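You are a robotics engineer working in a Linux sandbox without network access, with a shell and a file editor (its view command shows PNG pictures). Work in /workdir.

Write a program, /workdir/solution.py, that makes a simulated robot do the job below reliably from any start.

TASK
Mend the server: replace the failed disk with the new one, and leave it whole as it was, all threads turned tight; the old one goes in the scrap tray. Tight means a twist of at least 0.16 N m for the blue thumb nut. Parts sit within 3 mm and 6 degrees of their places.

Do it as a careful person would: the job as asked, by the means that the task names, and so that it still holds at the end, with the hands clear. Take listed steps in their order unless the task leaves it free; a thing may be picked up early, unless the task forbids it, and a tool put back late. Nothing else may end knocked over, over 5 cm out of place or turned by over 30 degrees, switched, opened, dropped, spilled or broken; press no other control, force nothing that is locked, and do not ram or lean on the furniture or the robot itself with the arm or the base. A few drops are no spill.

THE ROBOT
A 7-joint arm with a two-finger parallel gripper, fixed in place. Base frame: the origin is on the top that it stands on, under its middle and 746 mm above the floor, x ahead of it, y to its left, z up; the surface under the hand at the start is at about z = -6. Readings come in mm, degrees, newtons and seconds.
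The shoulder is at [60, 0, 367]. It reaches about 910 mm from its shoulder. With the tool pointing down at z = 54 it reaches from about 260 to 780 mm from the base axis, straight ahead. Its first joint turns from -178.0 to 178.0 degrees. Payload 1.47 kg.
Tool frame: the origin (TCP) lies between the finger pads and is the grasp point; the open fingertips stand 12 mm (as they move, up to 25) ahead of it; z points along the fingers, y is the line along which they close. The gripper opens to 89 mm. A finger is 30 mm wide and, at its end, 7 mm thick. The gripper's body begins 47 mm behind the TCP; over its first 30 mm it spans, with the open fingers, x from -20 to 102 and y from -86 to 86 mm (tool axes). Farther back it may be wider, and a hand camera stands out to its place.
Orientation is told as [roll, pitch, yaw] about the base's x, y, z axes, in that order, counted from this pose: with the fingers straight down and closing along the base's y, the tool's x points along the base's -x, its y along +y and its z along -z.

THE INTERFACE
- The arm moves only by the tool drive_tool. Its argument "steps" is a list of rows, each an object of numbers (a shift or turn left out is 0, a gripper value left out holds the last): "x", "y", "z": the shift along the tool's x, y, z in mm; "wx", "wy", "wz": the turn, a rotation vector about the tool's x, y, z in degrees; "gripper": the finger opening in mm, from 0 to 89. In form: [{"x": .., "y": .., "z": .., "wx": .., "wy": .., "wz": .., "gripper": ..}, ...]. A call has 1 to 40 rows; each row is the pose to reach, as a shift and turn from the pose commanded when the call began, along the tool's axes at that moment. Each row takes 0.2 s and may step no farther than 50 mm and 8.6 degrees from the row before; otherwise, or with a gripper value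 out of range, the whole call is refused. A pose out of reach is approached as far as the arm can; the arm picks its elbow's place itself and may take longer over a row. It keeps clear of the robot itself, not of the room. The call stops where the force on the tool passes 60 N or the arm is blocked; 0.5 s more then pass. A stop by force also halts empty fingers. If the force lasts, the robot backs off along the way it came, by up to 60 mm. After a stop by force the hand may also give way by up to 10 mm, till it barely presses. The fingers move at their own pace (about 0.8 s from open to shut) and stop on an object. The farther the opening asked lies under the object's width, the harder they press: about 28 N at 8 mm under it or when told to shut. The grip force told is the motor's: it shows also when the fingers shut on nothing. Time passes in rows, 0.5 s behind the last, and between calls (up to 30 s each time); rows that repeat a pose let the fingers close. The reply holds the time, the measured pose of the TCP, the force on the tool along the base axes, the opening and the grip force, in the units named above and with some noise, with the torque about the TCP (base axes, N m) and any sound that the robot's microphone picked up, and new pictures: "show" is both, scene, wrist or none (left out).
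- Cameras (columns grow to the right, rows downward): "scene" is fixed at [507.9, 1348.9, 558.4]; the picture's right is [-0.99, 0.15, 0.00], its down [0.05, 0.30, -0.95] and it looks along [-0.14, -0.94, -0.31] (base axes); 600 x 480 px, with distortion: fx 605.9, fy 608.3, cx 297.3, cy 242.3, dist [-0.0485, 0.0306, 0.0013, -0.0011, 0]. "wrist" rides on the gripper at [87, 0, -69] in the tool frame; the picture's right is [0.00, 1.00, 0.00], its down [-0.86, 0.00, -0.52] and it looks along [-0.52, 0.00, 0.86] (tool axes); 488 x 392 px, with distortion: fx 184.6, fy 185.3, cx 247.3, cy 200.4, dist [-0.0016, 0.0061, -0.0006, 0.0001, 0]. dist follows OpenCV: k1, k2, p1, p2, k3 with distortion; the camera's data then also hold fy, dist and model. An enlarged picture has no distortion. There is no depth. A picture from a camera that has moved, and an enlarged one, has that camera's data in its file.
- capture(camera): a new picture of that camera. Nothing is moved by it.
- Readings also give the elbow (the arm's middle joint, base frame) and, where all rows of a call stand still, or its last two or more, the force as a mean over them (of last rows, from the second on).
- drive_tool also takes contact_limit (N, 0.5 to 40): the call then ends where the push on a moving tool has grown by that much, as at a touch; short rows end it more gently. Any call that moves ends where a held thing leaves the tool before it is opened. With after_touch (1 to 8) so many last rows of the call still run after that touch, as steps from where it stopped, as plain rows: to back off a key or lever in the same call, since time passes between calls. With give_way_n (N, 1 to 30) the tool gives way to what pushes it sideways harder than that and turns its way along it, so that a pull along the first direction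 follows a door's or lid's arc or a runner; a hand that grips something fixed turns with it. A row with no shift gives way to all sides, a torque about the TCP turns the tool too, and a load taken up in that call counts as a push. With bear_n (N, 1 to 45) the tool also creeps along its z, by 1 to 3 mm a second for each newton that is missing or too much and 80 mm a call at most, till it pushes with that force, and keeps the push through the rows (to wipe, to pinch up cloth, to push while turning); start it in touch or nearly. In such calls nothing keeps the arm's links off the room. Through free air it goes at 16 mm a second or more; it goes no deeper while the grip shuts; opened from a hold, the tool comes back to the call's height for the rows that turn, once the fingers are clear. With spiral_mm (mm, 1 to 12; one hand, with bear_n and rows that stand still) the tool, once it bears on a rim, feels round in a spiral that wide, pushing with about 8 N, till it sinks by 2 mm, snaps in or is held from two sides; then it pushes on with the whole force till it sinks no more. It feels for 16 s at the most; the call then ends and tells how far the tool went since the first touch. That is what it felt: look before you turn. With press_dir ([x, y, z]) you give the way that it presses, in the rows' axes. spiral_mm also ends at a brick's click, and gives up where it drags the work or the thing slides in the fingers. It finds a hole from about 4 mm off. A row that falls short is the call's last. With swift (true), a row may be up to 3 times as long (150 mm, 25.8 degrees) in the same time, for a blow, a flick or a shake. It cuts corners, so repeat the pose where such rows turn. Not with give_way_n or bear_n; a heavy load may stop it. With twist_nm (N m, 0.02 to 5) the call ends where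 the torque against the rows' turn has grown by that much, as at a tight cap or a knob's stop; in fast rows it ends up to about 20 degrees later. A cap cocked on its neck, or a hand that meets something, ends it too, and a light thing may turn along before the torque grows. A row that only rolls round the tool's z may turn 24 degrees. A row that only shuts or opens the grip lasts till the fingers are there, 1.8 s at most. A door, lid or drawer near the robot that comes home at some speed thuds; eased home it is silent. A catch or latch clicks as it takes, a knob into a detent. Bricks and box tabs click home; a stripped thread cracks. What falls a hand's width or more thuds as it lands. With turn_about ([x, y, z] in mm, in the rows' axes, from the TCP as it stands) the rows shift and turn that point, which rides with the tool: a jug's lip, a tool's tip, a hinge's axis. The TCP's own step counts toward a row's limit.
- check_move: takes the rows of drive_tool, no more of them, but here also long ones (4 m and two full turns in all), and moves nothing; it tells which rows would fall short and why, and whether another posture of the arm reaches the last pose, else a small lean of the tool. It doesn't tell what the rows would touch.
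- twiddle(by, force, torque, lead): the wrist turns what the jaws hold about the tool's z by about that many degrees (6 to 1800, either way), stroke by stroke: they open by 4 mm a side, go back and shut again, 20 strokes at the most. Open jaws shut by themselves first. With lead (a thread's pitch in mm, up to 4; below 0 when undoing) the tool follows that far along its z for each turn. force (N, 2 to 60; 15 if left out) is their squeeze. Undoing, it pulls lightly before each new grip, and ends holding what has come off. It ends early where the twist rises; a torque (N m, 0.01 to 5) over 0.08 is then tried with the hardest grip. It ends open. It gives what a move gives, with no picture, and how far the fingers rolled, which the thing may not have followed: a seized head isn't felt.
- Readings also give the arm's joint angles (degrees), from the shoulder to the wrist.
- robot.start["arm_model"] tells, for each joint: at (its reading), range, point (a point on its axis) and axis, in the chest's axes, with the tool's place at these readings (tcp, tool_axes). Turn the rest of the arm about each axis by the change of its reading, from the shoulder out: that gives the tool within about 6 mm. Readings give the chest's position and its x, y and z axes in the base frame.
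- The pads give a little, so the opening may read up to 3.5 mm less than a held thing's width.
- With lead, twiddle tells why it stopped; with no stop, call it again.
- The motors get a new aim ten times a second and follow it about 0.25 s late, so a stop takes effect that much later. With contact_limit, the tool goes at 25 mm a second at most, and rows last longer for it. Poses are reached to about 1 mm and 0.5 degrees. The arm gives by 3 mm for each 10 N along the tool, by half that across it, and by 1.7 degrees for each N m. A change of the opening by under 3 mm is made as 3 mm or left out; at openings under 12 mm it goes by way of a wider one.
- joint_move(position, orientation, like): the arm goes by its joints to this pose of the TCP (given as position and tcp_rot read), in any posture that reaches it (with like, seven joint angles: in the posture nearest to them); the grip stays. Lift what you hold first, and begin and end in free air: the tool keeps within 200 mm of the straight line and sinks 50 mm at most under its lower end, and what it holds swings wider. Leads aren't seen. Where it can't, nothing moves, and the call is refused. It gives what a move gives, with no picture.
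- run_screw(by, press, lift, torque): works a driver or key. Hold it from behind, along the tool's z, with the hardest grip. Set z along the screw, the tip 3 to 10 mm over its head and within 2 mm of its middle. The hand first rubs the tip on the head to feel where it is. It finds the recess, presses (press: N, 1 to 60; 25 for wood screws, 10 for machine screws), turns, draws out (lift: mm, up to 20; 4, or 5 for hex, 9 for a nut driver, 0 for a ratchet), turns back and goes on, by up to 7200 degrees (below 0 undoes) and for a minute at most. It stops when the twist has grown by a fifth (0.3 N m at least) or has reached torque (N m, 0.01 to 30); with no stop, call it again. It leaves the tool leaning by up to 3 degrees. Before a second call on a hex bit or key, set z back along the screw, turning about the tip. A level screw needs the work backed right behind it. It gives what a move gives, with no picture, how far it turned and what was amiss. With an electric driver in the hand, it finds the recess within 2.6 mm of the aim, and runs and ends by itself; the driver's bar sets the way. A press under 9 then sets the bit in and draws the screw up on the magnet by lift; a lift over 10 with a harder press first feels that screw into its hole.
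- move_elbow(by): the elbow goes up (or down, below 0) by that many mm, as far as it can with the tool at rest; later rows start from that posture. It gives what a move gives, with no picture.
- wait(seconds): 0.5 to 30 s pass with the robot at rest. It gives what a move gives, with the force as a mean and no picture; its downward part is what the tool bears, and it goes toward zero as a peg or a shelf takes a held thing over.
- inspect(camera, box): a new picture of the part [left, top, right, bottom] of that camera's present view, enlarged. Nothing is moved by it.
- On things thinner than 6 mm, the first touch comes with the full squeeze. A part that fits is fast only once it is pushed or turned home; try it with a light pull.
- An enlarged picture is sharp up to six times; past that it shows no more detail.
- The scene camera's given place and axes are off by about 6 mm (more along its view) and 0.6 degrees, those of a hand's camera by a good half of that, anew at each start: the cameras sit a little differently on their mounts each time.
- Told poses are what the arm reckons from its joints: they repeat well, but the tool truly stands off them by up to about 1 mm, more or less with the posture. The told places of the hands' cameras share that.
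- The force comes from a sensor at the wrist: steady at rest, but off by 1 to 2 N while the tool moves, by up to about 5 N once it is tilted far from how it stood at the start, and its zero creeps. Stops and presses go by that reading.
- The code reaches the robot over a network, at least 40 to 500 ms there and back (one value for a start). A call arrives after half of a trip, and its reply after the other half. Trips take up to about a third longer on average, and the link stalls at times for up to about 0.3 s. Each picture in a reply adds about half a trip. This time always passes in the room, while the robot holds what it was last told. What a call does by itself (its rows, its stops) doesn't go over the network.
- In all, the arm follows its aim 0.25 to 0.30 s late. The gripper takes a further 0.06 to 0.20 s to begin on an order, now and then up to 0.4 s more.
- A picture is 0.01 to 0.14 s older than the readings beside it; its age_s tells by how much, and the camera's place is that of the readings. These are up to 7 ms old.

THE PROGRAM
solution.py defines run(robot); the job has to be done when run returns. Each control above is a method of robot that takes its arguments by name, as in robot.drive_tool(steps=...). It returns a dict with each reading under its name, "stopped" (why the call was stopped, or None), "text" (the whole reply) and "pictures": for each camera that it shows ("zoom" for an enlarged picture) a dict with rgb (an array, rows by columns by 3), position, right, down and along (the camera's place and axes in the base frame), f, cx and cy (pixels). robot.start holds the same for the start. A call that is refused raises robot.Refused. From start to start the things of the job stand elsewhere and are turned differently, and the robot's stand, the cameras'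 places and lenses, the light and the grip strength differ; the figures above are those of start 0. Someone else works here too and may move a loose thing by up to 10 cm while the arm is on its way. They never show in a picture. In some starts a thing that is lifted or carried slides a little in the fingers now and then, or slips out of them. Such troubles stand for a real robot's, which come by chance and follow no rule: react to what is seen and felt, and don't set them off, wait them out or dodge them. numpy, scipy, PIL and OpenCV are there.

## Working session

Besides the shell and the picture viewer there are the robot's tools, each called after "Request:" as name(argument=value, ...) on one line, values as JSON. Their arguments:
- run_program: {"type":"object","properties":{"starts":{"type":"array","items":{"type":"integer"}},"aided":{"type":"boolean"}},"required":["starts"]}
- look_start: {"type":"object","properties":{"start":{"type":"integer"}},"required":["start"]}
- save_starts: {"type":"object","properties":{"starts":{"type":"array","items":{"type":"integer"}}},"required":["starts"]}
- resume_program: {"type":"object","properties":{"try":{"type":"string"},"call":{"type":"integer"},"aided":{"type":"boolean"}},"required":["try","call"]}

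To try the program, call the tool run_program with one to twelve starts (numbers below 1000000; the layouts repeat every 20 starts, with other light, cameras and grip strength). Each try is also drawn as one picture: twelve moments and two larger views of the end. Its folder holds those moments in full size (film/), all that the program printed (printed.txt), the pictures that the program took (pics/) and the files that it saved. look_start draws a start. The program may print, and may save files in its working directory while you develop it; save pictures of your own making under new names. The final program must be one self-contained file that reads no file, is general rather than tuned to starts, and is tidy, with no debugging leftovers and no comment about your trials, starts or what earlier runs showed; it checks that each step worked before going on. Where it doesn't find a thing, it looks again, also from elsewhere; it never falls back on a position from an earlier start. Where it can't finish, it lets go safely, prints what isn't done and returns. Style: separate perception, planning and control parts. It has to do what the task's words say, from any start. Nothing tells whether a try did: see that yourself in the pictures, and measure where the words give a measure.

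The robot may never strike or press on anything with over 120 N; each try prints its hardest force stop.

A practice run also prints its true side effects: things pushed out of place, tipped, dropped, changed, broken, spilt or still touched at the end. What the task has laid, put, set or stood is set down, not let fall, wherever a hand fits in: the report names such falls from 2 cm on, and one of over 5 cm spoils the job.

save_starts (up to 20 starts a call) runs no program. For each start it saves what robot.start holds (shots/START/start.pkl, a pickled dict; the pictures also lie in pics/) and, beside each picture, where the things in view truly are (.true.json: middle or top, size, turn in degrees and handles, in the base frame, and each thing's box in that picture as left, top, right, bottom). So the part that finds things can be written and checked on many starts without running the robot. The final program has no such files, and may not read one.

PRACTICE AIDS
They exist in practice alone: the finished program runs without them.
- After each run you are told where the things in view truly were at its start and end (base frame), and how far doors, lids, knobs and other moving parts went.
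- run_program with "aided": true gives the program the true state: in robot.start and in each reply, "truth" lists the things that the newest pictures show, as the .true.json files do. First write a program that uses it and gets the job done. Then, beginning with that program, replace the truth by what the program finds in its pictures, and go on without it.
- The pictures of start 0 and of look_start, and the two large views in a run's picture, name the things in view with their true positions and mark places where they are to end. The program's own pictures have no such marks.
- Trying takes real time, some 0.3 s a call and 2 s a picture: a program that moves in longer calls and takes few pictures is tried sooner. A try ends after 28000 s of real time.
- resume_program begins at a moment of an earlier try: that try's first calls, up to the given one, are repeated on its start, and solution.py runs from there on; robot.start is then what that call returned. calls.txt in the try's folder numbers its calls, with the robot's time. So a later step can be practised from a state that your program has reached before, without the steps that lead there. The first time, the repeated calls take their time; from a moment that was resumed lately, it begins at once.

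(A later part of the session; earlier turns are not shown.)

View /workdir/pics/a.png

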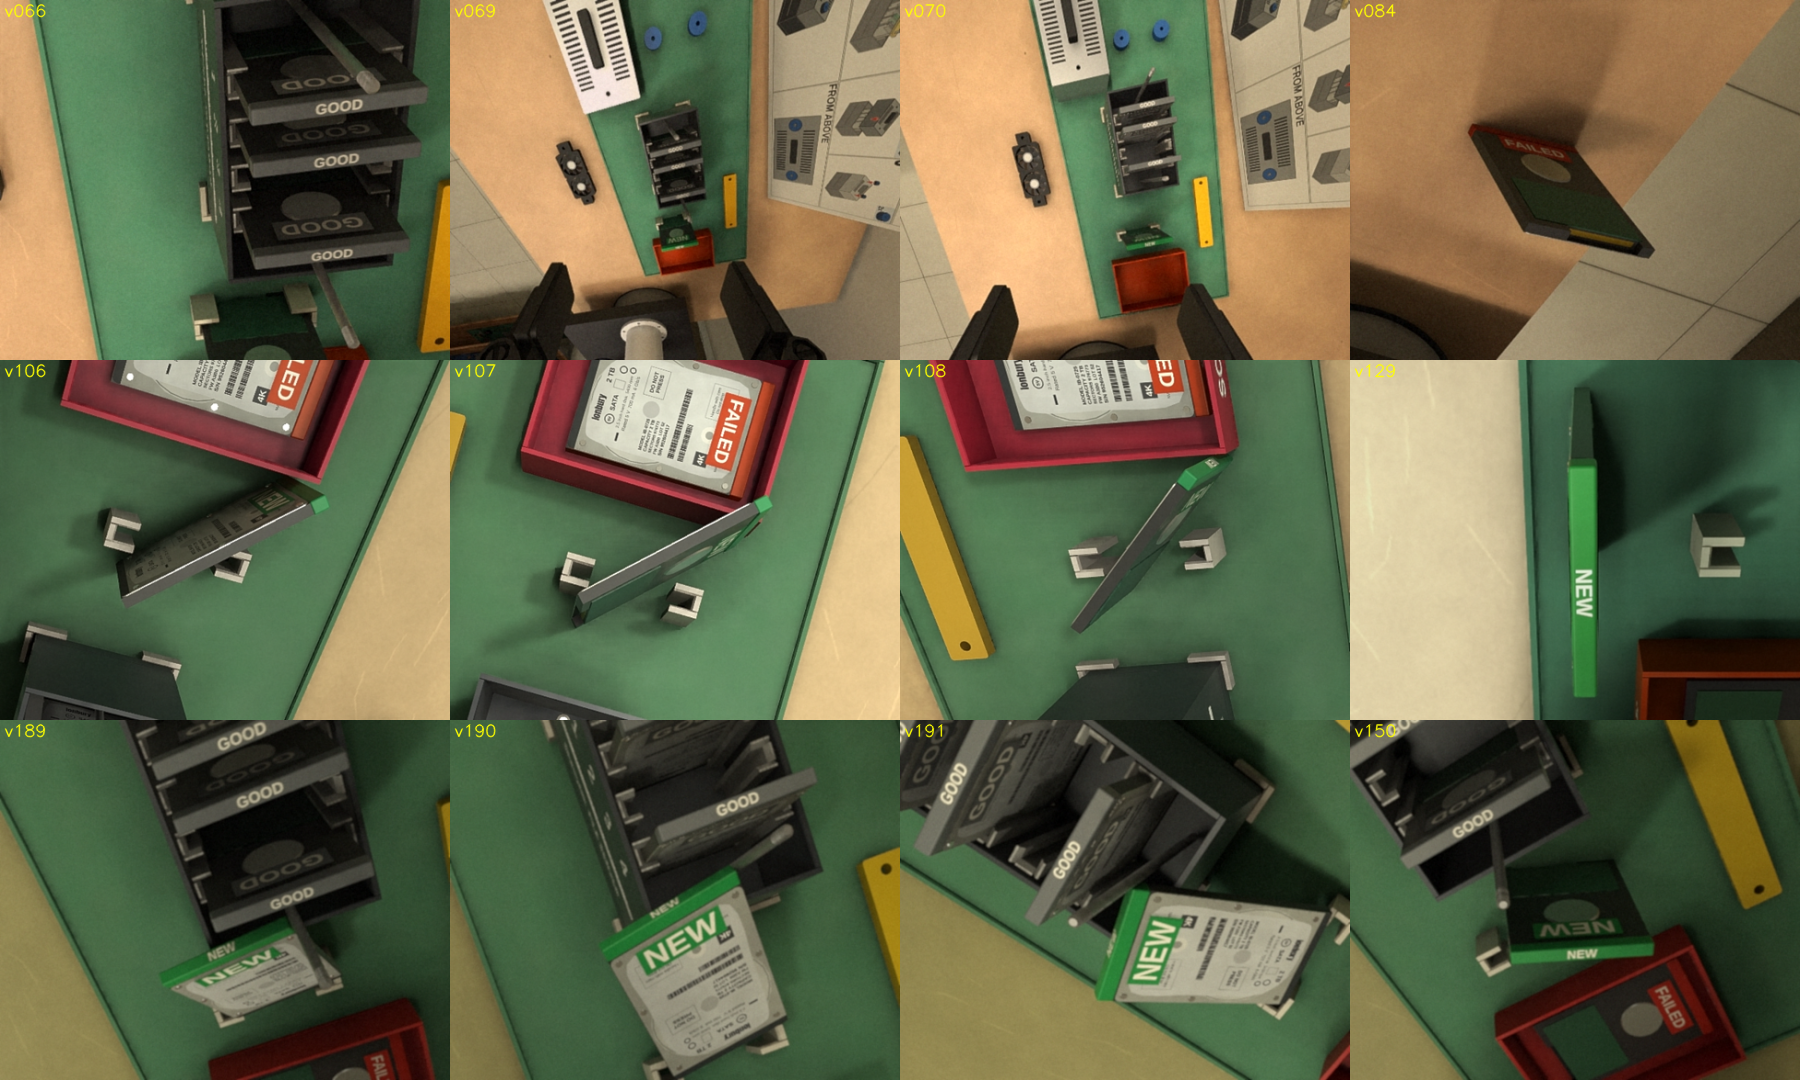

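```bash
cd /workdir; wc -l src/*; cat src/00_head.py src/10_shapes.py
```

```text
    83 src/00_head.py
   281 src/10_shapes.py
   402 src/20_perception.py
   417 src/30_planning.py
   178 src/40_control.py
   781 src/50_job.py
  2142 total
"""Mend the server: open it, swap the failed disk for the new one, and close it again.

The file has five parts: geometry, the shapes of the things, perception, planning and
control.  Lengths are in mm and angles in degrees; a pose is a 4 x 4 matrix.
"""
from collections import namedtuple
from itertools import combinations, islice, product

import cv2
import numpy as np
from scipy.optimize import least_squares
from scipy.spatial.transform import Rotation


class Trouble(Exception):
    """A step did not work out; it may be tried again."""


# ======================================================================================
# Geometry
# ======================================================================================

def pose(x=0.0, y=0.0, z=0.0, rx=0.0, ry=0.0, rz=0.0):
    """The pose with this shift and this rotation vector."""
    result = np.eye(4)
    result[:3, :3] = Rotation.from_rotvec([rx, ry, rz], degrees=True).as_matrix()
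    result[:3, 3] = x, y, z
    return result


def poses(steps):
    """Many poses at once, from rows of a shift and a rotation vector."""
    result = np.tile(np.eye(4), (len(steps), 1, 1))
    result[:, :3, :3] = Rotation.from_rotvec(steps[:, 3:], degrees=True).as_matrix()
    result[:, :3, 3] = steps[:, :3]
    return result


def inverse(frame):
    return np.linalg.inv(frame)


def offset(frame, other):
    """Shift and rotation vector that lead from one pose to the other, in the first one's axes."""
    step = inverse(frame) @ other
    return np.r_[step[:3, 3], Rotation.from_matrix(step[:3, :3]).as_rotvec(degrees=True)]


def carry(frame, points):
    """Points given in a frame, in the axes that the frame is given in."""
    return np.asarray(points, float) @ frame[:3, :3].T + frame[:3, 3]


def heading(frame):
    """Where the frame's x axis points, seen from above."""
    return np.degrees(np.arctan2(-frame[0, 1], frame[1, 1])) + (180 if frame[2, 2] < 0 else 0)


def bearing(vector):
    return np.degrees(np.arctan2(vector[1], vector[0]))


def lean(frame):
    """How far the frame's z axis is from pointing up."""
    return np.degrees(np.arccos(np.clip(frame[2, 2], -1, 1)))


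def upright(frame):
    return pose(*frame[:3, 3], rz=heading(frame))


def raised(frame, by):
    return pose(z=by) @ frame


def wrap(angle, period=360.0):
    return (angle + period / 2) % period - period / 2


def unit(vectors):
    return vectors / (np.linalg.norm(vectors, axis=-1, keepdims=True) + 1e-12)


# ======================================================================================
# Shapes: what the things look like.  Each has its origin under its middle, z up.
# ======================================================================================

# How the colour (r, g, b) changes on crossing an edge inward.
ANY = (0.0, 0.0, 0.0)
LIGHTER = (0.58, 0.58, 0.58)
DARKER = (-0.58, -0.58, -0.58)


class Shape:
    """Edges, coloured spots and solids of a thing, in its own frame."""

    def __init__(self, period=180, aliases=()):
        self.period = period                 # its outline is the same after this turn (0: round)
        self.aliases = aliases               # moves after which it looks much the same
        self.edges = np.zeros((0, 12))       # point, direction, inward direction, colour change
        self.spots = []                      # (colour, points)
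        self.marks = []                      # rows of points on a bright mark and on its ground
        self.solids = []                     # (low corner, high corner, is an upright cylinder)
        self.posts = []                      # cylinders whose outline shows: x, y, radius, z0, z1

    def add(self, points, along, inward, change):
        columns = np.broadcast_arrays(points, along, inward, change)
        self.edges = np.vstack([self.edges, np.hstack(columns)])

    def line(self, start, end, inward=(0, 0, 0), change=ANY, step=3.0):
        start, end = np.array(start, float), np.array(end, float)
        count = max(1, int(np.linalg.norm(end - start) / step))
        shares = (np.arange(count)[:, None] + 0.5) / count
        self.add(start + shares * (end - start), unit(end - start), inward, change)

    def rectangle(self, x, y, z, length, width, change=ANY, step=3.0):
        a, b = length / 2, width / 2
        for side in (-1, 1):
            self.line((x - a, y + side * b, z), (x + a, y + side * b, z), (0, -side, 0), change, step)
            self.line((x + side * a, y - b, z), (x + side * a, y + b, z), (-side, 0, 0), change, step)

    def ring(self, x, y, z, radius, change=ANY, count=24):
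        angle = np.arange(count) * 2 * np.pi / count
        out = np.c_[np.cos(angle), np.sin(angle), 0 * angle]
        self.add((x, y, z) + radius * out, np.cross((0, 0, 1), out), -out, change)

    def paint(self, colour, xs, ys, zs):
        self.spots.append((colour, np.array(list(product(xs, ys, zs)), float)))

    def box(self, x, y, length, width, z0, z1):
        low, high = (x - length / 2, y - width / 2, z0), (x + length / 2, y + width / 2, z1)
        self.solids.append((np.array(low), np.array(high), False))

    def walls(self, length, width, thickness, height):
        for side in (-1, 1):
            self.box(0, side * (width - thickness) / 2, length, thickness, 0, height)
            self.box(side * (length - thickness) / 2, 0, thickness, width, 0, height)

    def cylinder(self, x, y, radius, z0, z1):
        low, high = (x - radius, y - radius, z0), (x + radius, y + radius, z1)
        self.solids.append((np.array(low), np.array(high), True))

    def bounds(self):
        return (np.min([solid[0] for solid in self.solids], axis=0),
                np.max([solid[1] for solid in self.solids], axis=0))

    def middle(self):
        return np.mean(self.bounds(), axis=0)

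    def hull(self):
        """The box around the shape, as a shape."""
        shape = Shape()
        shape.solids = [(*self.bounds(), False)]
        return shape

    def edges_from(self, eye):
        """All edges, with the outlines of the cylinders as they show from this point."""
        outlines = Shape()
        for x, y, radius, z0, z1 in self.posts:
            toward = np.array([eye[0] - x, eye[1] - y, 0.0])
            near = radius / max(np.linalg.norm(toward), 1.01 * radius)
            for side in (-1, 1):
                out = near * unit(toward) + side * np.sqrt(1 - near ** 2) * np.cross((0, 0, 1), unit(toward))
                outlines.line((x, y, z0) + radius * out, (x, y, z1) + radius * out, step=1.5)
        return np.vstack([self.edges, outlines.edges])

    def hides(self, points, eye, margin):
        """Which points the solids, grown by the margin, hide from the eye."""
        ray = eye - points + 1e-9
        hidden = np.zeros(len(points), bool)
        for low, high, is_round in self.solids:
            ends = (low - margin - points) / ray, (high + margin - points) / ray
            enter, leave = np.minimum(*ends).max(1).clip(0), np.maximum(*ends).min(1).clip(None, 1)
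            if is_round:
                start, flat = points[:, :2] - (low + high)[:2] / 2, ray[:, :2]
                square = (flat ** 2).sum(1)
                middle = -(start * flat).sum(1) / square
                miss = ((start + middle[:, None] * flat) ** 2).sum(1)
                half = np.sqrt((((high[0] - low[0]) / 2 + margin) ** 2 - miss).clip(0) / square)
                enter, leave = np.maximum(enter, middle - half), np.minimum(leave, middle + half)
            hidden |= enter < leave
        return hidden


STUDS = (-58.0, 58.0)                        # along the server's x
SLOTS = (-36.0, -12.0, 12.0, 36.0)
STUD_TOP = 160.0
DISK_SEAT, BAR_SEAT, FAN_SEAT, HOOD_SEAT, NUT_SEAT = 14.0, 122.0, 132.0, 84.0, 148.0
NUT_HEIGHT, DISK_HEIGHT, MAT_HEIGHT = 14.0, 108.0, 6.0
FINGER_WIDTH = 30.0


def hood_shape():
    shape = Shape(aliases=[pose(x) for x in (-12, -6, 6, 12)])
    shape.walls(148, 86, 2, 64)
    shape.box(0, 0, 148, 86, 62, 64)
    shape.box(0, 0, 52, 14, 64, 81)
    shape.rectangle(0, 0, 64, 148, 86)
    shape.rectangle(0, 0, 0, 148, 86, step=5)
    for x, y in product((-74, 74), (-43, 43)):
        shape.line((x, y, 0), (x, y, 64), step=5)
    for x, y in product(np.arange(-45, 46, 6), (-26, 26)):
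        shape.rectangle(x, y, 64, 2.8, 20, DARKER, step=9)
    for x in STUDS:
        shape.ring(x, 0, 64, 3.25, DARKER, count=16)
    shape.paint('grey', (-68, -52, 52, 68), (-34, -22, 22, 34), [64])
    shape.paint('grey', (-50, 0, 50), (-20, 20), [0])
    return shape


def fan_shape():
    shape = Shape()
    shape.box(0, 0, 96, 48, 0, 14)
    shape.box(0, 0, 134, 24, 0, 14)
    for end, side, z in product((-1, 1), (-1, 1), (0, 14)):
        shape.line((end * 5, side * 24, z), (end * 43, side * 24, z))
        shape.line((end * 49, side * 12, z), (end * 65, side * 12, z))
        shape.line((end * 67, 0, z), (end * 67, side * 10, z), step=2)
    for end in (-1, 1):
        shape.ring(end * 24, 0, 14, 6.3, LIGHTER)
        shape.ring(end * 24, 0, 14, 8.45)
        for z in (0, 14):
            shape.ring(end * 24, 0, z, 21.85)
            shape.ring(end * 58, 0, z, 3.25, count=16)
        for side, way in product((-1, 1), repeat=2):     # the struts under the hub
            shape.line((end * 24 + 2 * way, 1.5 * side, 0), (end * 24 + 9 * way, 1.5 * side, 0),
                       (0, -side, 0), DARKER, step=2)
            shape.line((end * 24 + 1.5 * side, 2 * way, 0), (end * 24 + 1.5 * side, 9 * way, 0),
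                       (-side, 0, 0), DARKER, step=2)
    shape.paint('black', (-64, -50, 0, 50, 64), (-7, 7), (0, 14))
    shape.paint('black', (-36, -12, 12, 36), (-24, 24), [7])
    return shape


def bar_shape():
    shape = Shape()
    shape.box(0, 0, 134, 24, 2, 10)
    shape.box(0, 0, 96, 22, 0, 2)
    for z in (2, 10):
        for side in (-1, 1):
            shape.line((-65, side * 12, z), (65, side * 12, z), step=4)
            shape.line((side * 67, -10, z), (side * 67, 10, z), step=1.5)
            shape.ring(side * 58, 0, z, 3.25, count=16)
    shape.rectangle(0, 0, 0, 96, 22, DARKER)
    shape.paint('yellow', np.arange(-60, 61, 15), (-8, 8), [10])
    shape.paint('yellow', (-63, -53, 53, 63), (-8, 8), [2])
    shape.paint('grey', np.arange(-40, 41, 20), (-6, 6), [0])
    return shape


def nut_shape():
    """A knurled wheel on a collar."""
    shape = Shape(period=0, aliases=[pose(z=NUT_HEIGHT + 3, ry=180)])
    shape.cylinder(0, 0, 12.42, 3, NUT_HEIGHT)
    shape.cylinder(0, 0, 5.5, 0, 3)
    shape.ring(0, 0, NUT_HEIGHT, 12.42, count=50)
    shape.ring(0, 0, 3, 12.42, count=38)
    for z in (0, NUT_HEIGHT):
        shape.ring(0, 0, z, 2.8, count=24)
    shape.paint('blue', (-7, 7), (-7, 0, 7), (3, NUT_HEIGHT))
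    shape.paint('blue', (-8.8, 8.8), (-8.8, 8.8), (5, 8.5, 12))
    return shape


def disk_shape(colour, tint=ANY):
    """A disk with its label toward x and a bright hub behind.  Cap and tags have a colour; the foot is keyed."""
    shape = Shape(aliases=[pose(rz=180)])
    shape.box(0, 0, 7, 70, 0, 107.7)
    for side, change in ((-1, tint), (1, DARKER)):
        shape.line((side * 3.5, -33, 107.7), (side * 3.5, 33, 107.7))
        shape.line((-2.7, side * 35, 107.7), (2.7, side * 35, 107.7), step=0.8)
        shape.line((side * 3.5, -33, 100), (side * 3.5, 33, 100), step=6)
        for way in (-1, 1):
            shape.line((way * 3.5, side * 35, 3), (way * 3.5, side * 35, 106), step=4)
            shape.line((side * 4.4, -21, 89 + 8 * way), (side * 4.4, 21, 89 + 8 * way), (0, 0, -way), change)
            shape.line((side * 4.4, 22 * way, 82), (side * 4.4, 22 * way, 96), (0, -way, 0), change)
    shape.line((3.5, -33, 4.3), (3.5, 33, 4.3), (0, 0, 1), LIGHTER)
    shape.line((3.5, -33, 0), (3.5, 33, 0), step=4)
    shape.line((-3.5, -22, 4), (-3.5, 11, 4))
    shape.line((-3.5, 13, 0), (-3.5, 33, 0))
    angle = np.radians(np.arange(-70, 71, 7))
    out = np.c_[0 * angle, np.sin(angle), -np.cos(angle)]
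    shape.add((-4.2, 0, 68.5) + 14.3 * out, np.cross((1, 0, 0), out), -out, LIGHTER)
    shape.marks.append(np.array([list(product([-4.5], (-y, y), (64, 68, 72))) for y in (6, 22)]))
    shape.paint(colour, [0], (-30, -22, 22, 30), [DISK_HEIGHT])
    shape.paint(colour, (-3.5, 3.5), np.arange(-28, 29, 8), [104])
    return shape


def failed_disk_shape():
    shape = disk_shape('red', (1, 0, 0))
    shape.paint('not red', (-3.5, 3.5), (-24, -8, 8, 24), (15, 40, 65))
    return shape


def tray_shape():
    shape = Shape()
    shape.walls(106, 140, 3, 30)
    shape.rectangle(0, 0, 30, 106, 140, step=4)
    shape.rectangle(0, 0, 30, 100, 134, step=8)
    shape.rectangle(0, 0, 0, 106, 140, step=8)
    shape.paint('red', (-46, 46), np.arange(-60, 61, 20), [30])
    return shape


def stud_shape(places=(0.0,), foot=NUT_SEAT + 2):
    shape = Shape(period=0)
    for x in places:
        shape.cylinder(x, 0, 2.55, 0, STUD_TOP - 1.1)
        shape.ring(x, 0, STUD_TOP, 1.48, count=16)
        shape.ring(x, 0, STUD_TOP - 1.1, 2.55, count=8)
        shape.posts.append((x, 0, 2.55, foot, STUD_TOP - 2))
    return shape


def case_shape():
    shape = stud_shape(STUDS, foot=125)
    shape.period = 180
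    shape.walls(148, 86, 2.5, HOOD_SEAT)
    shape.box(0, 0, 158, 96, 0, 22)          # with the brackets that it stands in
    shape.rectangle(0, 0, HOOD_SEAT, 148, 86)
    return shape


def mat_shape():
    shape = Shape()
    shape.box(0, 0, 660, 280, -MAT_HEIGHT, 0)
    shape.rectangle(0, 0, 0, 660, 280, step=12)
    shape.paint('green', np.arange(-315, 316, 70), (-125, 125), [0])
    return shape


def block_shape(*boxes):
    """Something that is only ever in the way."""
    shape = Shape()
    for box in boxes:
        shape.box(*box)
    return shape


def stand_shape():
    return block_shape((0, -31, 20, 18, 0, 28), (0, 31, 20, 18, 0, 28))


def hand_shape(opening, whole=True):
    """Fingers, knuckles and body in the tool's frame; the whole hand also has wrist and camera."""
    shape, tip = Shape(), fingertip(opening)
    inner, outer = opening / 2, 59 + opening / 3
    for side in (-1, 1):
        shape.box(0, side * (inner + 6.5), FINGER_WIDTH, 13, tip - 55, tip)
        shape.box(0, side * (inner + outer) / 2, 36, outer - inner, -95, tip - 44)
    shape.box(0, 0, 68, 112, -95, -47)
    if whole:
        shape.box(-10, 0, 104, 112, -215, -80)
        shape.box(0, 0, 200, 130, -310, -215)
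        shape.box(72, 0, 76, 36, -138, -58)
    return shape


def fingertip(opening):
    """How far the fingertips stand ahead of the TCP."""
    return float(np.interp(opening, (36, 48, 70, 89), (24, 23, 18, 12)))
```

```bash
cd /workdir; cat src/30_planning.py
```

```text
# ======================================================================================
# Planning: poses of things in, poses of the tool out
# ======================================================================================

DOWNWARD = pose(rx=180)                      # turns an upright frame into a tool's, and back
SHOULDER = (60.0, 0.0, 367.0)
WRIST_BEHIND, WRIST_ASIDE = 247, 76          # from the TCP to the middle of the wrist
ARM_LENGTH = 630                             # from the shoulder to the wrist, with the elbow still bent
STAND_OFF = 50                               # how far from a grip the hand's approach begins
WRIST_EASY, WRIST_LIMIT = 130, 165           # how far the camera turns from facing away from the base
NO_SHIFT = np.zeros((1, 3))

# Points of the bench along the mat's near side, in the mat's frame, whose y leads away from the robot.
APRON = np.array([(x, y, -MAT_HEIGHT) for x in range(-320, 321, 10) for y in range(-355, -144, 10)], float)

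# The tool's pose in a part's frame, the width held and the opening that clears it.  A part is
# worked with in a plain grip; the others serve to free it or to turn it upright.  The cant is the
# turn by which the pads are out of square with the part.
Grip = namedtuple('Grip', 'tool width opening plain cant', defaults=[None])

# The ways in which a part can rest, with the number of quarter turns that right it.
ATTITUDES = ((pose(), 0), (pose(ry=90), 1), (pose(ry=-90), 1), (pose(rx=180), 2), (pose(rx=90), 2), (pose(rx=-90), 2))


class Thing:
    """Something on the bench, and where it was last seen.  A part of the server also has grips,
    a seat in the server's frame, the height over it at which it meets its guides, and the
    hardest pull (N) that it may take to get it out."""

    def __init__(self, name, shape, grips=(), seat=None, entry=0.0, pull=10):
        self.name, self.shape, self.grips = name, shape, grips
        self.seat, self.entry, self.pull = seat, entry, pull
        self.place, self.failed_grips, self.pushed_toward = None, [], []
        self.mounted, self.lost = seat is not None, False

    def middle(self):
        return carry(self.place, self.shape.middle())

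    def failures(self, grip):
        return sum(grip is other for other in self.failed_grips)


def grips_at(side, tip, width, opening, turns=(0, 180), tilts=range(-60, 61, 15), plain=()):
    """Grips across a frame's y, from the side that its z points to and tilted either way.  The
    fingers reach down to `tip` over the frame.  Untilted, those turned by `plain` are plain."""
    grips = []
    for turn, tilt in product(turns, tilts):
        corner = FINGER_WIDTH / 2 * np.sin(np.radians(tilt))
        tool = side @ pose(rz=turn) @ pose(-corner, 0, tip + abs(corner), ry=tilt) @ pose(z=fingertip(width))
        grips.append(Grip(tool @ DOWNWARD, width, opening, tilt == 0 and turn in plain))
    return grips


def canted_grips(side, width, thickness, cant):
    """Grips over opposite edges of a slab round a frame's origin, for when it leans about the frame's x."""
    sine, cosine = np.sin(np.radians(cant)), np.cos(np.radians(cant))
    across, lower_edge = round(width * cosine + thickness * sine), (thickness * cosine - width * sine) / 2
    return [grip._replace(cant=side @ pose(rx=way) @ inverse(side)) for way in (-cant, cant)
            for grip in grips_at(side @ pose(rx=way), lower_edge - 3 - thickness / 3, across, across + 10)]


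def nut_grips():
    rim = pose(z=8.5, ry=90)
    grips = grips_at(rim, -7, 24.5, 33) + grips_at(rim, 6.3, 11, 26, (90, 270))
    for flip, turn in product((0, 1), range(0, 360, 30)):
        side = pose(z=NUT_HEIGHT * flip, rx=180 * flip) @ pose(rz=turn)
        grips += grips_at(side, 2.5, 24.5, 33, [0], (-30, 0, 30), plain=() if flip else [0])
        for shift, tip, tilt in ((7, 2.5, 0), (-7, 2.5, 0), (3, 2.5, 40), (-3, 2.5, -40), (3.5 * flip - 8, 0.8, -60)):
            grips += grips_at(side @ pose(shift), tip, 24.5, 33, [0], [tilt])
    return grips


def hood_grips():
    grips = grips_at(pose(), 66, 14, 32, plain=(0, 180))
    for side in (-1, 1):
        grips += grips_at(pose(y=side * 42, rx=180), -24, 2, 22) + grips_at(pose(z=32, rx=side * 90), 20, 64, 76)
    return grips


def fan_grips():
    grips = grips_at(pose(), 2, 48, 60, plain=(0, 180)) + grips_at(pose(z=14, rx=180), 2, 48, 60)
    for side in (-1, 1):
        grips += grips_at(pose(side * 61), 2, 24, 34) + grips_at(pose(side * 61, z=14, rx=180), 2, 24, 34)
        grips += grips_at(pose(z=7, rx=side * 90), 0, 14, 28)
    for x, flip in product((-26, 0, 26), (0, 180)):
        grips += canted_grips(pose(x, z=7, rx=flip), 48, 14, 28)
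    return grips


def bar_grips():
    grips = grips_at(pose(), 1.8, 24, 36, plain=(0, 180)) + grips_at(pose(z=10, rx=180), 1.2, 24, 36)
    for side in (-1, 1):
        grips += grips_at(pose(side * 55), 1.8, 24, 34) + grips_at(pose(side * 55, z=10, rx=180), 1.2, 24, 34)
        grips += grips_at(pose(z=5, rx=side * 90), -10, 10, 24)
    return grips


def disk_grips(plain=(0, 180)):
    grips = grips_at(pose(), 89, 70, 80, plain=plain)
    for side in (-1, 1):
        grips += grips_at(pose(y=side * 22, rz=90), 88, 7, 22)
        for z in (15, 40, 65, 90):
            face, edge = pose(z=z, ry=side * 90), pose(z=z, rx=side * 90) @ pose(rz=90)
            grips += grips_at(face, -2.7, 70, 79) + canted_grips(face, 70, 7, 20)
            grips += grips_at(edge, 12, 7, 22, tilts=(-45, 0, 45))
    return grips


def polar(point):
    """A point's distance and direction from the arm's first axis, and its height."""
    way = np.subtract(point, SHOULDER)
    return np.array([np.hypot(*way[:2]), bearing(way), point[2]])


def from_polar(distance, direction, z):
    return carry(pose(*SHOULDER[:2], rz=direction), (distance, 0, z))


def azimuth(place):
    """The heading that leads straight away from the base at a place: easiest for the wrist."""
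    return polar(place[:3, 3])[1]


def tool_over(place, height, camera):
    """The tool pointing down a thing's z axis, with its camera side toward a heading."""
    return place @ pose(z=height, rz=camera - heading(place)) @ DOWNWARD


def outward(place):
    """The heading along a thing's x axis that leads away from the base."""
    return azimuth(place) + wrap(heading(place) - azimuth(place), 180)


def lookout(point, height, camera):
    """The tool tilted so that the hand camera looks straight down, near a point."""
    return tool_over(pose(*point), height, camera) @ pose(ry=30)


def stretch(tool, shifts):
    """How far the wrist is from the shoulder, for each shift of a tool pose."""
    x, y, z = carry(inverse(tool), SHOULDER - shifts).T
    return np.hypot(np.hypot(x, y) - WRIST_ASIDE, z + WRIST_BEHIND)


def leeway(tool, shifts=NO_SHIFT, nearest=250):
    """How far the wrist is from being too near, too far or turned too much, for each shift of a tool pose."""
    wrist = (carry(tool, (0, 0, -WRIST_BEHIND)) + shifts - SHOULDER).T
    swing = abs(wrap(heading(tool) - bearing((tool[:3, 3] + shifts - SHOULDER).T)))
    return np.min([np.hypot(*wrist[:2]) - nearest, ARM_LENGTH - stretch(tool, shifts), 3 * (WRIST_EASY - swing)], 0)


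def drawn_in(tool):
    """A tool pose, moved toward the base as far as the arm's length demands."""
    shifts = carry(pose(rz=azimuth(tool)), np.outer(range(0, 200, 4), (-1, 0, 0)))
    return pose(*shifts[np.argmax(stretch(tool, shifts) < ARM_LENGTH + 5)]) @ tool


def within_reach(point, mat, nearest, farthest):
    """A point, moved as far as needed to lie in a ring round the base and not behind the mat."""
    for _ in range(4):
        distance, direction, z = polar(carry(mat, carry(inverse(mat), point).clip((-330, -500, -99), (330, 130, 999))))
        point = from_polar(np.clip(distance, nearest, farthest), direction, z)
    return point


def stations(point, z, mat):
    """Tool poses at a height from which the hand camera sees a point from three sides."""
    for x, y in ((70, 70), (-150, 50), (-20, -150)):
        at = pose(*within_reach(carry(pose(*point[:2], z, rz=polar(point)[1]), (x, y, 0)), mat, 330, 610))
        ahead, _, up = carry(inverse(at @ pose(rz=azimuth(at))), point)
        yield tool_over(at, 0, azimuth(at)) @ pose(ry=20 + np.degrees(np.arctan2(ahead - 70, 80 - up)))


def at_rest(shape, attitude):
    """The pose of a shape that rests in an attitude, around the origin."""
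    low, high = extent(*shape.bounds(), attitude)
    return pose(*-(low + high)[:2] / 2, -low[2]) @ attitude


def settled(shape, place, level):
    """The pose that a leaning shape sinks to on a level."""
    up = place[2, :3]
    face = np.sign(up) * (np.arange(3) == abs(up).argmax())
    turn = unit(np.cross(face, up)) * np.degrees(np.arccos(min(face @ up, 1)))
    return pose(*carry(place, shape.middle())[:2], level) @ at_rest(shape, place @ pose(0, 0, 0, *turn))


def scatter(shape, last, point, radius, level, tumbles):
    """A great many poses near a point that a shape may have come to from its last one: at rest on
    the level, and if it tumbles, also propped up in any way."""
    random, count = np.random.default_rng(0), 10000 + 150 * radius
    flat = pose(*point[:2], level) @ poses(random.uniform(-1, 1, (count, 6)) * (radius, radius, 0, 0, 0, 180))
    if not tumbles:
        return flat
    groups = [flat @ at_rest(shape, attitude) for attitude, _ in ATTITUDES]
    for spread in (8, 30, 50, 120):
        shifts = random.uniform(point - radius, point + radius, (count, 3))
        shifts[:, 2] = random.uniform(*np.maximum(point[2] + (-radius, min(radius, 60)), level), count)
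        turns = random.normal(0, (spread, spread, spread / 2), (count, 3))
        groups.append(poses(np.c_[shifts, turns]) @ pose(*-carry(last, shape.middle())) @ last)
    return np.concatenate(groups)


def stroke_ends(stud, server):
    """The widest two camera headings between which the wrist can roll over a stud, such that
    the fingers open clear of the hood's handle at both."""
    away = bearing(stud[:2, 3])
    free = [camera for camera in away + np.arange(-WRIST_EASY, WRIST_EASY + 1)
            if abs(wrap(camera - heading(server), 180)) < 45]
    return free[0], free[-1]


def lying_disk(tray):
    """The four ways in which a disk can lie flat along the middle of the tray."""
    return [tray @ pose(rz=90 + way) @ pose(-DISK_HEIGHT / 2, 0, 7.5, ry=90) @ pose(rz=face)
            for way, face in product((0, 180), repeat=2)]


def extent(low, high, frame):
    """The upright box around a box that is given in a frame."""
    corners = carry(frame, list(product(*zip(low, high))))
    return corners.min(0), corners.max(0)


def backdrop(mat):
    """Shape and pose of the space behind the mat, where the leaflet leans back toward the wall."""
    return block_shape((0, 100, 660, 200, 0, 400)), mat @ pose(y=170, rx=-32)


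def boxes_of(bodies):
    """Middles, and half edges as columns, of the solids of (shape, pose) pairs."""
    solids = [(place, low, high) for shape, place in bodies for low, high, _ in shape.solids]
    return (np.array([carry(place, (low + high) / 2) for place, low, high in solids]),
            np.array([place[:3, :3] * (high - low) / 2 for place, low, high in solids]))


def undersides(bodies):
    """How far down each solid of the bodies reaches."""
    middles, halves = boxes_of(bodies)
    return middles[:, 2] - abs(halves[:, 2]).sum(1)


def clearance(bodies, obstacles, shifts=NO_SHIFT):
    """The least gap between bodies and obstacles, both (shape, pose) pairs, for each shift of the
    bodies.  Two boxes are as far apart as along the axis that separates them best."""
    middles, halves = boxes_of(bodies)
    own = unit(halves.transpose(0, 2, 1))
    room = np.full(len(shifts), 99.0)
    for middle, half in zip(*boxes_of(obstacles)):
        other = np.broadcast_to(unit(half.T), own.shape)
        axes = np.hstack([own, other, unit(np.cross(own[:, :, None], other[:, None]).reshape(-1, 9, 3) + 1e-9)])
        apart = abs(axes @ (shifts.T + (middles - middle)[..., None]))
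        gaps = apart - (abs(axes @ halves) + abs(axes @ half)).sum(2, keepdims=True)
        room = np.minimum(room, gaps.max(1).min(0))
    return room


def approach(grip, place):
    """The hand in a grip on a part at a place, and on its way there, as (shape, pose) pairs."""
    return [(hand_shape(grip.opening), place @ grip.tool @ pose(z=-back)) for back in (0, STAND_OFF)]


def clears_bench(grip, place, level):
    """Whether the hand comes from above and stays over a level; the fingertips may just touch."""
    heights = undersides(approach(grip, place)[:1]) - level
    return lean(place @ grip.tool @ DOWNWARD) < 72 and heights.min() > -4 and np.delete(heights, (0, 2)).min() > 8


def best_attitude(part, grip):
    """The most nearly upright pose that a grip can set a part down in, and the turns still left."""
    for attitude, turns_left in ATTITUDES:
        place = at_rest(part.shape, attitude if grip.cant is None else attitude @ inverse(grip.cant))
        if clears_bench(grip, place, 0):
            return place, turns_left
    return None, None


def grip_choices(part, place, level, away, obstacles=()):
    """The grips that there is room for on a part at a place, those first that get it on best.
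    `away` is the camera heading that is easiest for the wrist."""
    ranked = []
    for grip in part.grips:
        tool, hands = place @ grip.tool, approach(grip, place)
        swing = abs(wrap(heading(tool) - away))
        if swing > WRIST_LIMIT or not clears_bench(grip, place, level):
            continue
        rest, turns_left = best_attitude(part, grip)
        room = clearance(hands, obstacles)[0]
        fits = not part.shape.period or clearance(hands[:1], [(part.shape, place)])[0] > 0.5
        if rest is not None and room > 1.5 and fits:
            tilt = max(lean(tool @ DOWNWARD), lean(rest @ grip.tool @ DOWNWARD))
            lever = np.linalg.norm(carry(grip.tool, (0, 0, fingertip(grip.width))) - part.shape.middle())
            flimsy = grip.width < 12 or grip.cant is not None
            effort = 1000 * turns_left + 300 * (not grip.plain) + 150 * flimsy + 1500 * (swing > WRIST_EASY)
            ranked.append((effort + tilt + lever + swing / 4 - 8 * min(room, 10), grip))
    return [grip for _, grip in sorted(ranked, key=lambda entry: entry[0])]


def parking_poses(part, grip, away):
    """The ways to set a held part down at the origin, each with the grip that takes it up again;
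    those first that get it on best and are easiest for the wrist."""
    options = []
    for turn in range(0, 360, 45):
        place = pose(rz=away + turn) @ best_attitude(part, grip)[0]
        for later in grip_choices(part, place, 0, away)[:1]:
            swings = [wrap(heading(place @ each.tool) - away) for each in (grip, later)]
            if max(np.abs(swings)) < 100:
                effort = 1000 * best_attitude(part, later)[1] + 300 * (not later.plain) + np.hypot(*swings)
                options.append((effort, place, later))
    return [option[1:] for option in sorted(options, key=lambda option: option[0])]


def parking_place(part, grip, away, mat, obstacles):
    """A place near the server, on the mat or else beside it, where a held part can be set down and
    taken up again clear of the obstacles."""
    areas = mat_shape().bounds(), (APRON.min(0), APRON.max(0))
    for (place, later), (low, high) in product(parking_poses(part, grip, away), areas):
        hands = approach(grip, place) + approach(later, place)
        bodies = hands + [(part.shape.hull(), place)]
        corners = np.array([extent(*solid[:2], pose(rz=-heading(mat)) @ where)
                            for shape, where in bodies for solid in shape.solids])
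        footprint = corners[corners[:, 0, 2] < 10].reshape(-1, 3)
        grid = np.array(list(product(np.arange(low[0], high[0], 8), np.arange(low[1], high[1], 8), high[2:])))
        inside = np.minimum(high - grid - footprint.max(0), grid + footprint.min(0) - low)[:, :2].min(1)
        spots = carry(mat, grid)
        limits = [leeway(tool, spots) for _, tool in hands]
        room = np.min(limits + [clearance(bodies, obstacles, spots), inside + 10], axis=0)
        best = np.argmax(30 * np.minimum(room, 22) - np.linalg.norm(grid, axis=1))
        if room[best] >= 16:
            return pose(*spots[best]) @ place
    raise Trouble(f'there is no room to set the {part.name} down')


def fingers_behind(part, level, way, obstacles):
    """Tool poses with the shut fingers behind a part, from which they can follow it along some
    shifts; upright ones first."""
    frame, body = pose(*part.middle()[:2], level, rz=bearing(way[-1])), [(part.shape, part.place)]
    (back, _, _), (_, flank, top) = extent(*part.shape.bounds(), inverse(frame) @ part.place)
    slants = [(0, 0)] + [slant for tilt in (10, 20, 30, 40) for slant in ((tilt, 0), (-tilt, 0), (0, -tilt))]
    asides = [0] + [side * aside for aside in (flank / 2, flank - 2, flank + 6) for side in (-1, 1)]
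    tips = block_shape((0, 0, FINGER_WIDTH, 14, -20, fingertip(0)))
    for slant, height, aside, turn in product(slants, [4, top / 2][:1 + int(top > 20)], asides, (90, 270, 0, 180)):
        foot = pose(back - 20, aside, height + FINGER_WIDTH / 2 * np.sin(np.radians(np.hypot(*slant))), *slant)
        grip = Grip(foot @ pose(z=fingertip(0), rz=turn) @ DOWNWARD, 0, 0, False)
        tool, hands = frame @ grip.tool, approach(grip, frame)
        if leeway(tool, way, 190).min() > 0 and clearance([(tips, tool)], body, way).min() < -2 \
                and clearance(hands, body)[0] > 3 and clearance(hands, obstacles, way).min() > 3 \
                and clears_bench(grip, frame, level):
            yield tool


def push_ways(part, level, mat, obstacles):
    """Rows of shifts, along the mat's axes or a part's own, that bring the part to where it is easy to
    grip.  Short ones come first, those in a direction already tried or over the mat's rim last."""
    ranked, flat = [], settled(part.shape, part.place, level)
    axes = [heading(mat), bearing(flat[:3, abs(flat[2, :3]).argmin()])]
    askew = abs(wrap(axes[1] - axes[0], 90)) > 12
    for axis, turn, length in product(axes[:1 + int(askew)], range(0, 360, 90), range(10, 171, 20)):
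        ahead = pose(rz=axis + turn)[:3, 0]
        goal, way = pose(*length * ahead) @ flat, np.linspace(0, (length + 20) * ahead, 9)
        room = clearance([(part.shape.hull(), part.place)], obstacles, way)
        if room.min() < min(room[0], 3) - 4:
            continue
        tools = [goal @ grip.tool for grip in grip_choices(part, goal, level, azimuth(goal), obstacles)]
        tilts = [lean(tool @ DOWNWARD) for tool in tools if leeway(tool, nearest=220)[0] > 10]
        if tilts:
            outside = np.abs(extent(*part.shape.bounds(), inverse(mat) @ goal)) > mat_shape().bounds()[1] - 4
            tried = part.pushed_toward.count(round(bearing(ahead)))
            ranked.append((length + 3 * min(tilts) + 200 * outside[:, :2].any() + 40 * tried, way))
    return [way for _, way in sorted(ranked, key=lambda entry: entry[0])]


def pushes(part, level, mat, obstacles):
    """Ways to push a part clear, best first: the tool's first pose, and its shift."""
    barred = []
    for way in push_ways(part, level, mat, obstacles):
        if all(way[-1] @ shift < shift @ shift for shift in barred):
            tools = list(islice(fingers_behind(part, level, way, obstacles), 3))
            barred += [] if tools else [way[-1]]
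            yield from ((tool, way[-1]) for tool in tools)


def tipping_path(tray, hold, side, last_tilt):
    """Tool poses that stand the held disk's foot on the tray's floor and then lay it back, so
    that it swivels between the pads.  `hold` is its pose in the tool's frame; the hand ends at
    the tray's end toward the camera (side 1) or at the other (-1)."""
    along = upright(tray) @ pose(rz=90)
    frame = along @ pose(rz=outward(along) - heading(along))
    swivel = np.array([0, 0, 9.0])
    foot = hold[:3, 3] - swivel
    length, askew = np.hypot(foot[0], foot[2]), np.degrees(np.arctan2(foot[0], foot[2]))
    angles = np.arange(28, 76.1, 1.5)
    path = []
    for angle, tilt in zip(angles, np.linspace(angles[0] + side * askew, last_tilt, len(angles))):
        sine, cosine = np.sin(np.radians(angle)), np.cos(np.radians(angle))
        at = (side * (length * sine - DISK_HEIGHT / 2), 0, 4 + 3.5 * sine + length * cosine)
        path.append(frame @ pose(*at, ry=side * tilt) @ DOWNWARD @ pose(*-swivel))
    return path


def glide(start, end, spin, step, sweeping):
    """Poses from one tool pose to another, turning by `spin` about the vertical on the way.  They
    lie evenly on the straight line, or else sweep round the base, with a soft start and end."""
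    first, last = (polar(tool[:3, 3]) if sweeping else tool[:3, 3] for tool in (start, end))
    length = np.linalg.norm((last - first) * (1, np.radians(max(first[0], last[0])) if sweeping else 1, 1))
    tilt = offset(start, pose(rz=-spin) @ end)[3:]
    count = max(length / step, (abs(spin) + np.linalg.norm(tilt)) / max(8, step / 6), 1e-6)
    count = int(np.ceil(count + (1.5 if sweeping and count > 0.2 else 0)))
    pace = np.minimum(np.arange(1, count + 1), np.arange(count, 0, -1)).clip(None, 2.5 if sweeping else 1)
    path = []
    for share in np.cumsum(pace) / pace.sum():
        between, point = pose(rz=share * spin) @ start @ pose(0, 0, 0, *share * tilt), first + share * (last - first)
        between[:3, 3] = from_polar(*point) if sweeping else point
        path.append(between)
    return path
```

```bash
cd /workdir; cat src/40_control.py
```

```text
# ======================================================================================
# Control: the arm, the cameras and the job
# ======================================================================================

class Arm:
    """Moves of the tool, each checked against the readings."""

    def __init__(self, robot):
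        self.robot = robot
        self.sound = ''                      # what was last heard
        self.note(robot.start)
        self.aim = self.tool                 # the commanded pose, which rows are counted from

    def note(self, reply):
        self.reply = reply
        self.tool = pose(*reply['position'])
        self.tool[:3, :3] = Rotation.from_euler('xyz', reply['tcp_rot'], degrees=True).as_matrix() * (-1, 1, -1)
        self.opening = reply['grip_width']
        self.sound = str(reply.get('heard') or self.sound)

    def twist(self):
        """The torque against tightening."""
        return -np.dot(self.reply['torque'], self.tool[:3, 2])

    def rows(self, path):
        return [dict(zip(('x', 'y', 'z', 'wx', 'wy', 'wz'), offset(self.aim, tool).tolist())) for tool in path]

    def send(self, rows, **limits):
        """Run rows.  True if they ended at the touch or twist that was asked for."""
        self.note(self.robot.drive_tool(steps=rows, **limits))
        self.aim = self.aim @ pose(*(rows[-1].get(key, 0) for key in ('x', 'y', 'z', 'wx', 'wy', 'wz')))
        stopped, miss = self.reply['stopped'], abs(offset(self.aim, self.tool))
        if stopped:
            self.aim = self.tool
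            if 'asked' not in stopped.split(';')[0]:
                raise Trouble(stopped.split(';')[0])
        elif miss[:3].max() > 5 + np.linalg.norm(self.reply['force']) or miss[3:].max() > 5:
            self.aim = self.tool
            raise Trouble('the arm fell short of its aim')
        return bool(stopped)

    def follow(self, path, opening=None, **limits):
        """Go through poses, a row for each."""
        while path:
            turned = np.cumsum([np.linalg.norm(offset(a, b)[3:]) for a, b in zip([self.aim] + path, path[:40])])
            count = max(1, int((turned < 172).sum()))
            rows = self.rows(path[:count])
            if opening is not None:
                rows[0]['gripper'] = opening
            if self.send(rows, **limits):
                return True
            path = path[count:]
        return False

    def route(self, stops, step, sweeping=True):
        """Poses by way of these stops, along which the wrist never turns through its limit."""
        path, start, wrist = [], self.aim, -self.reply['joint angles'][6]
        wrist += wrap(heading(start) - azimuth(start) - wrist)
        for end in stops:
            swing = wrap(azimuth(end) - azimuth(start))
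            spin = wrap(heading(end) - heading(start))
            if abs(spin) > 5:
                spin = wrap(wrist + spin - swing) - wrist + swing
            path += glide(start, end, spin, step, sweeping)
            start, wrist = end, wrist + spin - swing
        return path

    def move(self, *stops, step=40, opening=None):
        self.follow(self.route(stops, step), opening)

    def feel(self, target, limit, step=5):
        """Go straight toward a pose.  True if a touch of this many newtons ended the move."""
        return self.follow(self.route([target], step, sweeping=False), contact_limit=limit)

    def trim(self, within=0.5):
        """Take out what the tool still misses of its aim."""
        target = self.aim
        for _ in range(3):
            miss = offset(self.tool, target)
            if np.hypot(*miss[:2]) < within and abs(miss[2]) < 2 * within and abs(miss[3:]).max() < within:
                break
            self.follow([self.aim @ pose(*0.7 * miss)])
            self.aim = target

    def wiggle(self, radius, force):
        """Bear down and circle a little, which helps a part over a lip."""
        shares = np.linspace(0, 1, 21)[1:]
        circle = radius * np.sin(np.pi * shares) * np.exp(6j * np.pi * shares)
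        rows = [{'x': point.real, 'y': point.imag, 'wz': 0.5 * np.sin(10 * np.pi * share)}
                for point, share in zip(circle, shares)]
        self.note(self.robot.drive_tool(steps=rows, bear_n=force))
        self.aim = self.tool

    def press(self, limit):
        """From a touch, press straight on until something snaps or this force is reached; then ease off."""
        start, idle = self.aim, np.array(self.reply['force'])
        for _ in range(20):
            x, y, z = (self.reply['force'] - idle) @ self.tool[:3, :3]
            if 'snap' in self.sound or -z > limit or offset(start, self.tool)[2] > 5:
                break
            self.send([{'x': 0.3 * x, 'y': 0.3 * y, 'z': 2.5}])
        self.move(start, step=10)

    def twisted(self, by):
        """Whether the elbow or the forearm has rolled this far to one side, or the elbow is overstretched."""
        joints = self.reply['joint angles']
        return max(abs(joints[2]), abs(joints[4])) > by or joints[3] < 25

    def untwist(self, tool):
        """Go to a pose by the joints, with the elbow over the line from the shoulder to the hand."""
        away = azimuth(tool)
        angles = Rotation.from_matrix(tool[:3, :3] * (-1, 1, -1)).as_euler('xyz', degrees=True)
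        like = np.array([away, 0, 0, 110, 0, 70 - lean(tool @ DOWNWARD), wrap(away - heading(tool))])
        self.note(self.robot.joint_move(position=tool[:3, 3].tolist(), orientation=angles.tolist(), like=like.tolist()))
        self.aim = self.tool

    def reaches(self, *stops):
        return 'every row is in reach' in self.robot.check_move(steps=self.rows(self.route(stops, 200)))['text']

    def rest(self, seconds):
        self.note(self.robot.wait(seconds=seconds))

    def open(self, opening):
        self.send([{'gripper': opening}])

    def shut(self, width):
        """Grip something of this width."""
        self.send([{'gripper': width - 12 if width >= 24 else 0}])
        self.check_width(width)

    def holds(self, width):
        return abs(self.opening - width + 0.5) <= 3.5

    def check_width(self, width):
        if not self.holds(width):
            raise Trouble(f'the fingers are {self.opening:.0f} mm apart, not {width:.0f}')

    @staticmethod
    def roll_rows(angle, step, sink=0.0, depth=0.0):
        """Rows that roll the tool about its z (clockwise from above) while it sinks from a depth."""
        count = int(np.ceil(abs(angle) / step))
        return [{'wz': angle * k / count, 'z': depth + sink * k / count} for k in range(1, count + 1)]


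class Cameras:
    """Undistorted pictures, enlarged to what matters."""

    def __init__(self, robot, arm):
        self.robot, self.arm = robot, arm
        self.wide = View(robot.start['pictures']['wrist'])
        self.on_tool = inverse(arm.tool) @ self.wide.told
        self.mount = np.eye(4)

    def enlarge(self, camera, box):
        return self.robot.inspect(camera=camera, box=[int(edge) for edge in box])['pictures']['zoom']

    def scene(self):
        height, width = self.robot.start['pictures']['scene']['rgb'].shape[:2]
        return View(self.enlarge('scene', (0, 0, width - 1, height - 1)))

    def wrist(self, points=None, screens=()):
        """The hand camera's view of these points, or its whole view."""
        size = np.array(self.wide.rgb.shape[1::-1]) - 1.0
        low, high = 0 * size, size
        if points is not None:
            self.wide.camera = self.arm.tool @ self.on_tool @ self.mount
            pixels = self.wide.project(points).clip(0, size)
            low, high = pixels.min(0), pixels.max(0)
        span = size * max(((high - low) / size).max(), 1 / 6)
        corner = ((low + high - span) / 2).clip(0, size - span)
        view = View(self.enlarge('wrist', np.r_[corner, corner + span]), self.mount, screens)
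        view.screens.append((hand_shape(self.arm.opening, whole=False), self.tool_of(view)))
        return view

    def tool_of(self, view):
        return view.told @ inverse(self.on_tool)
```

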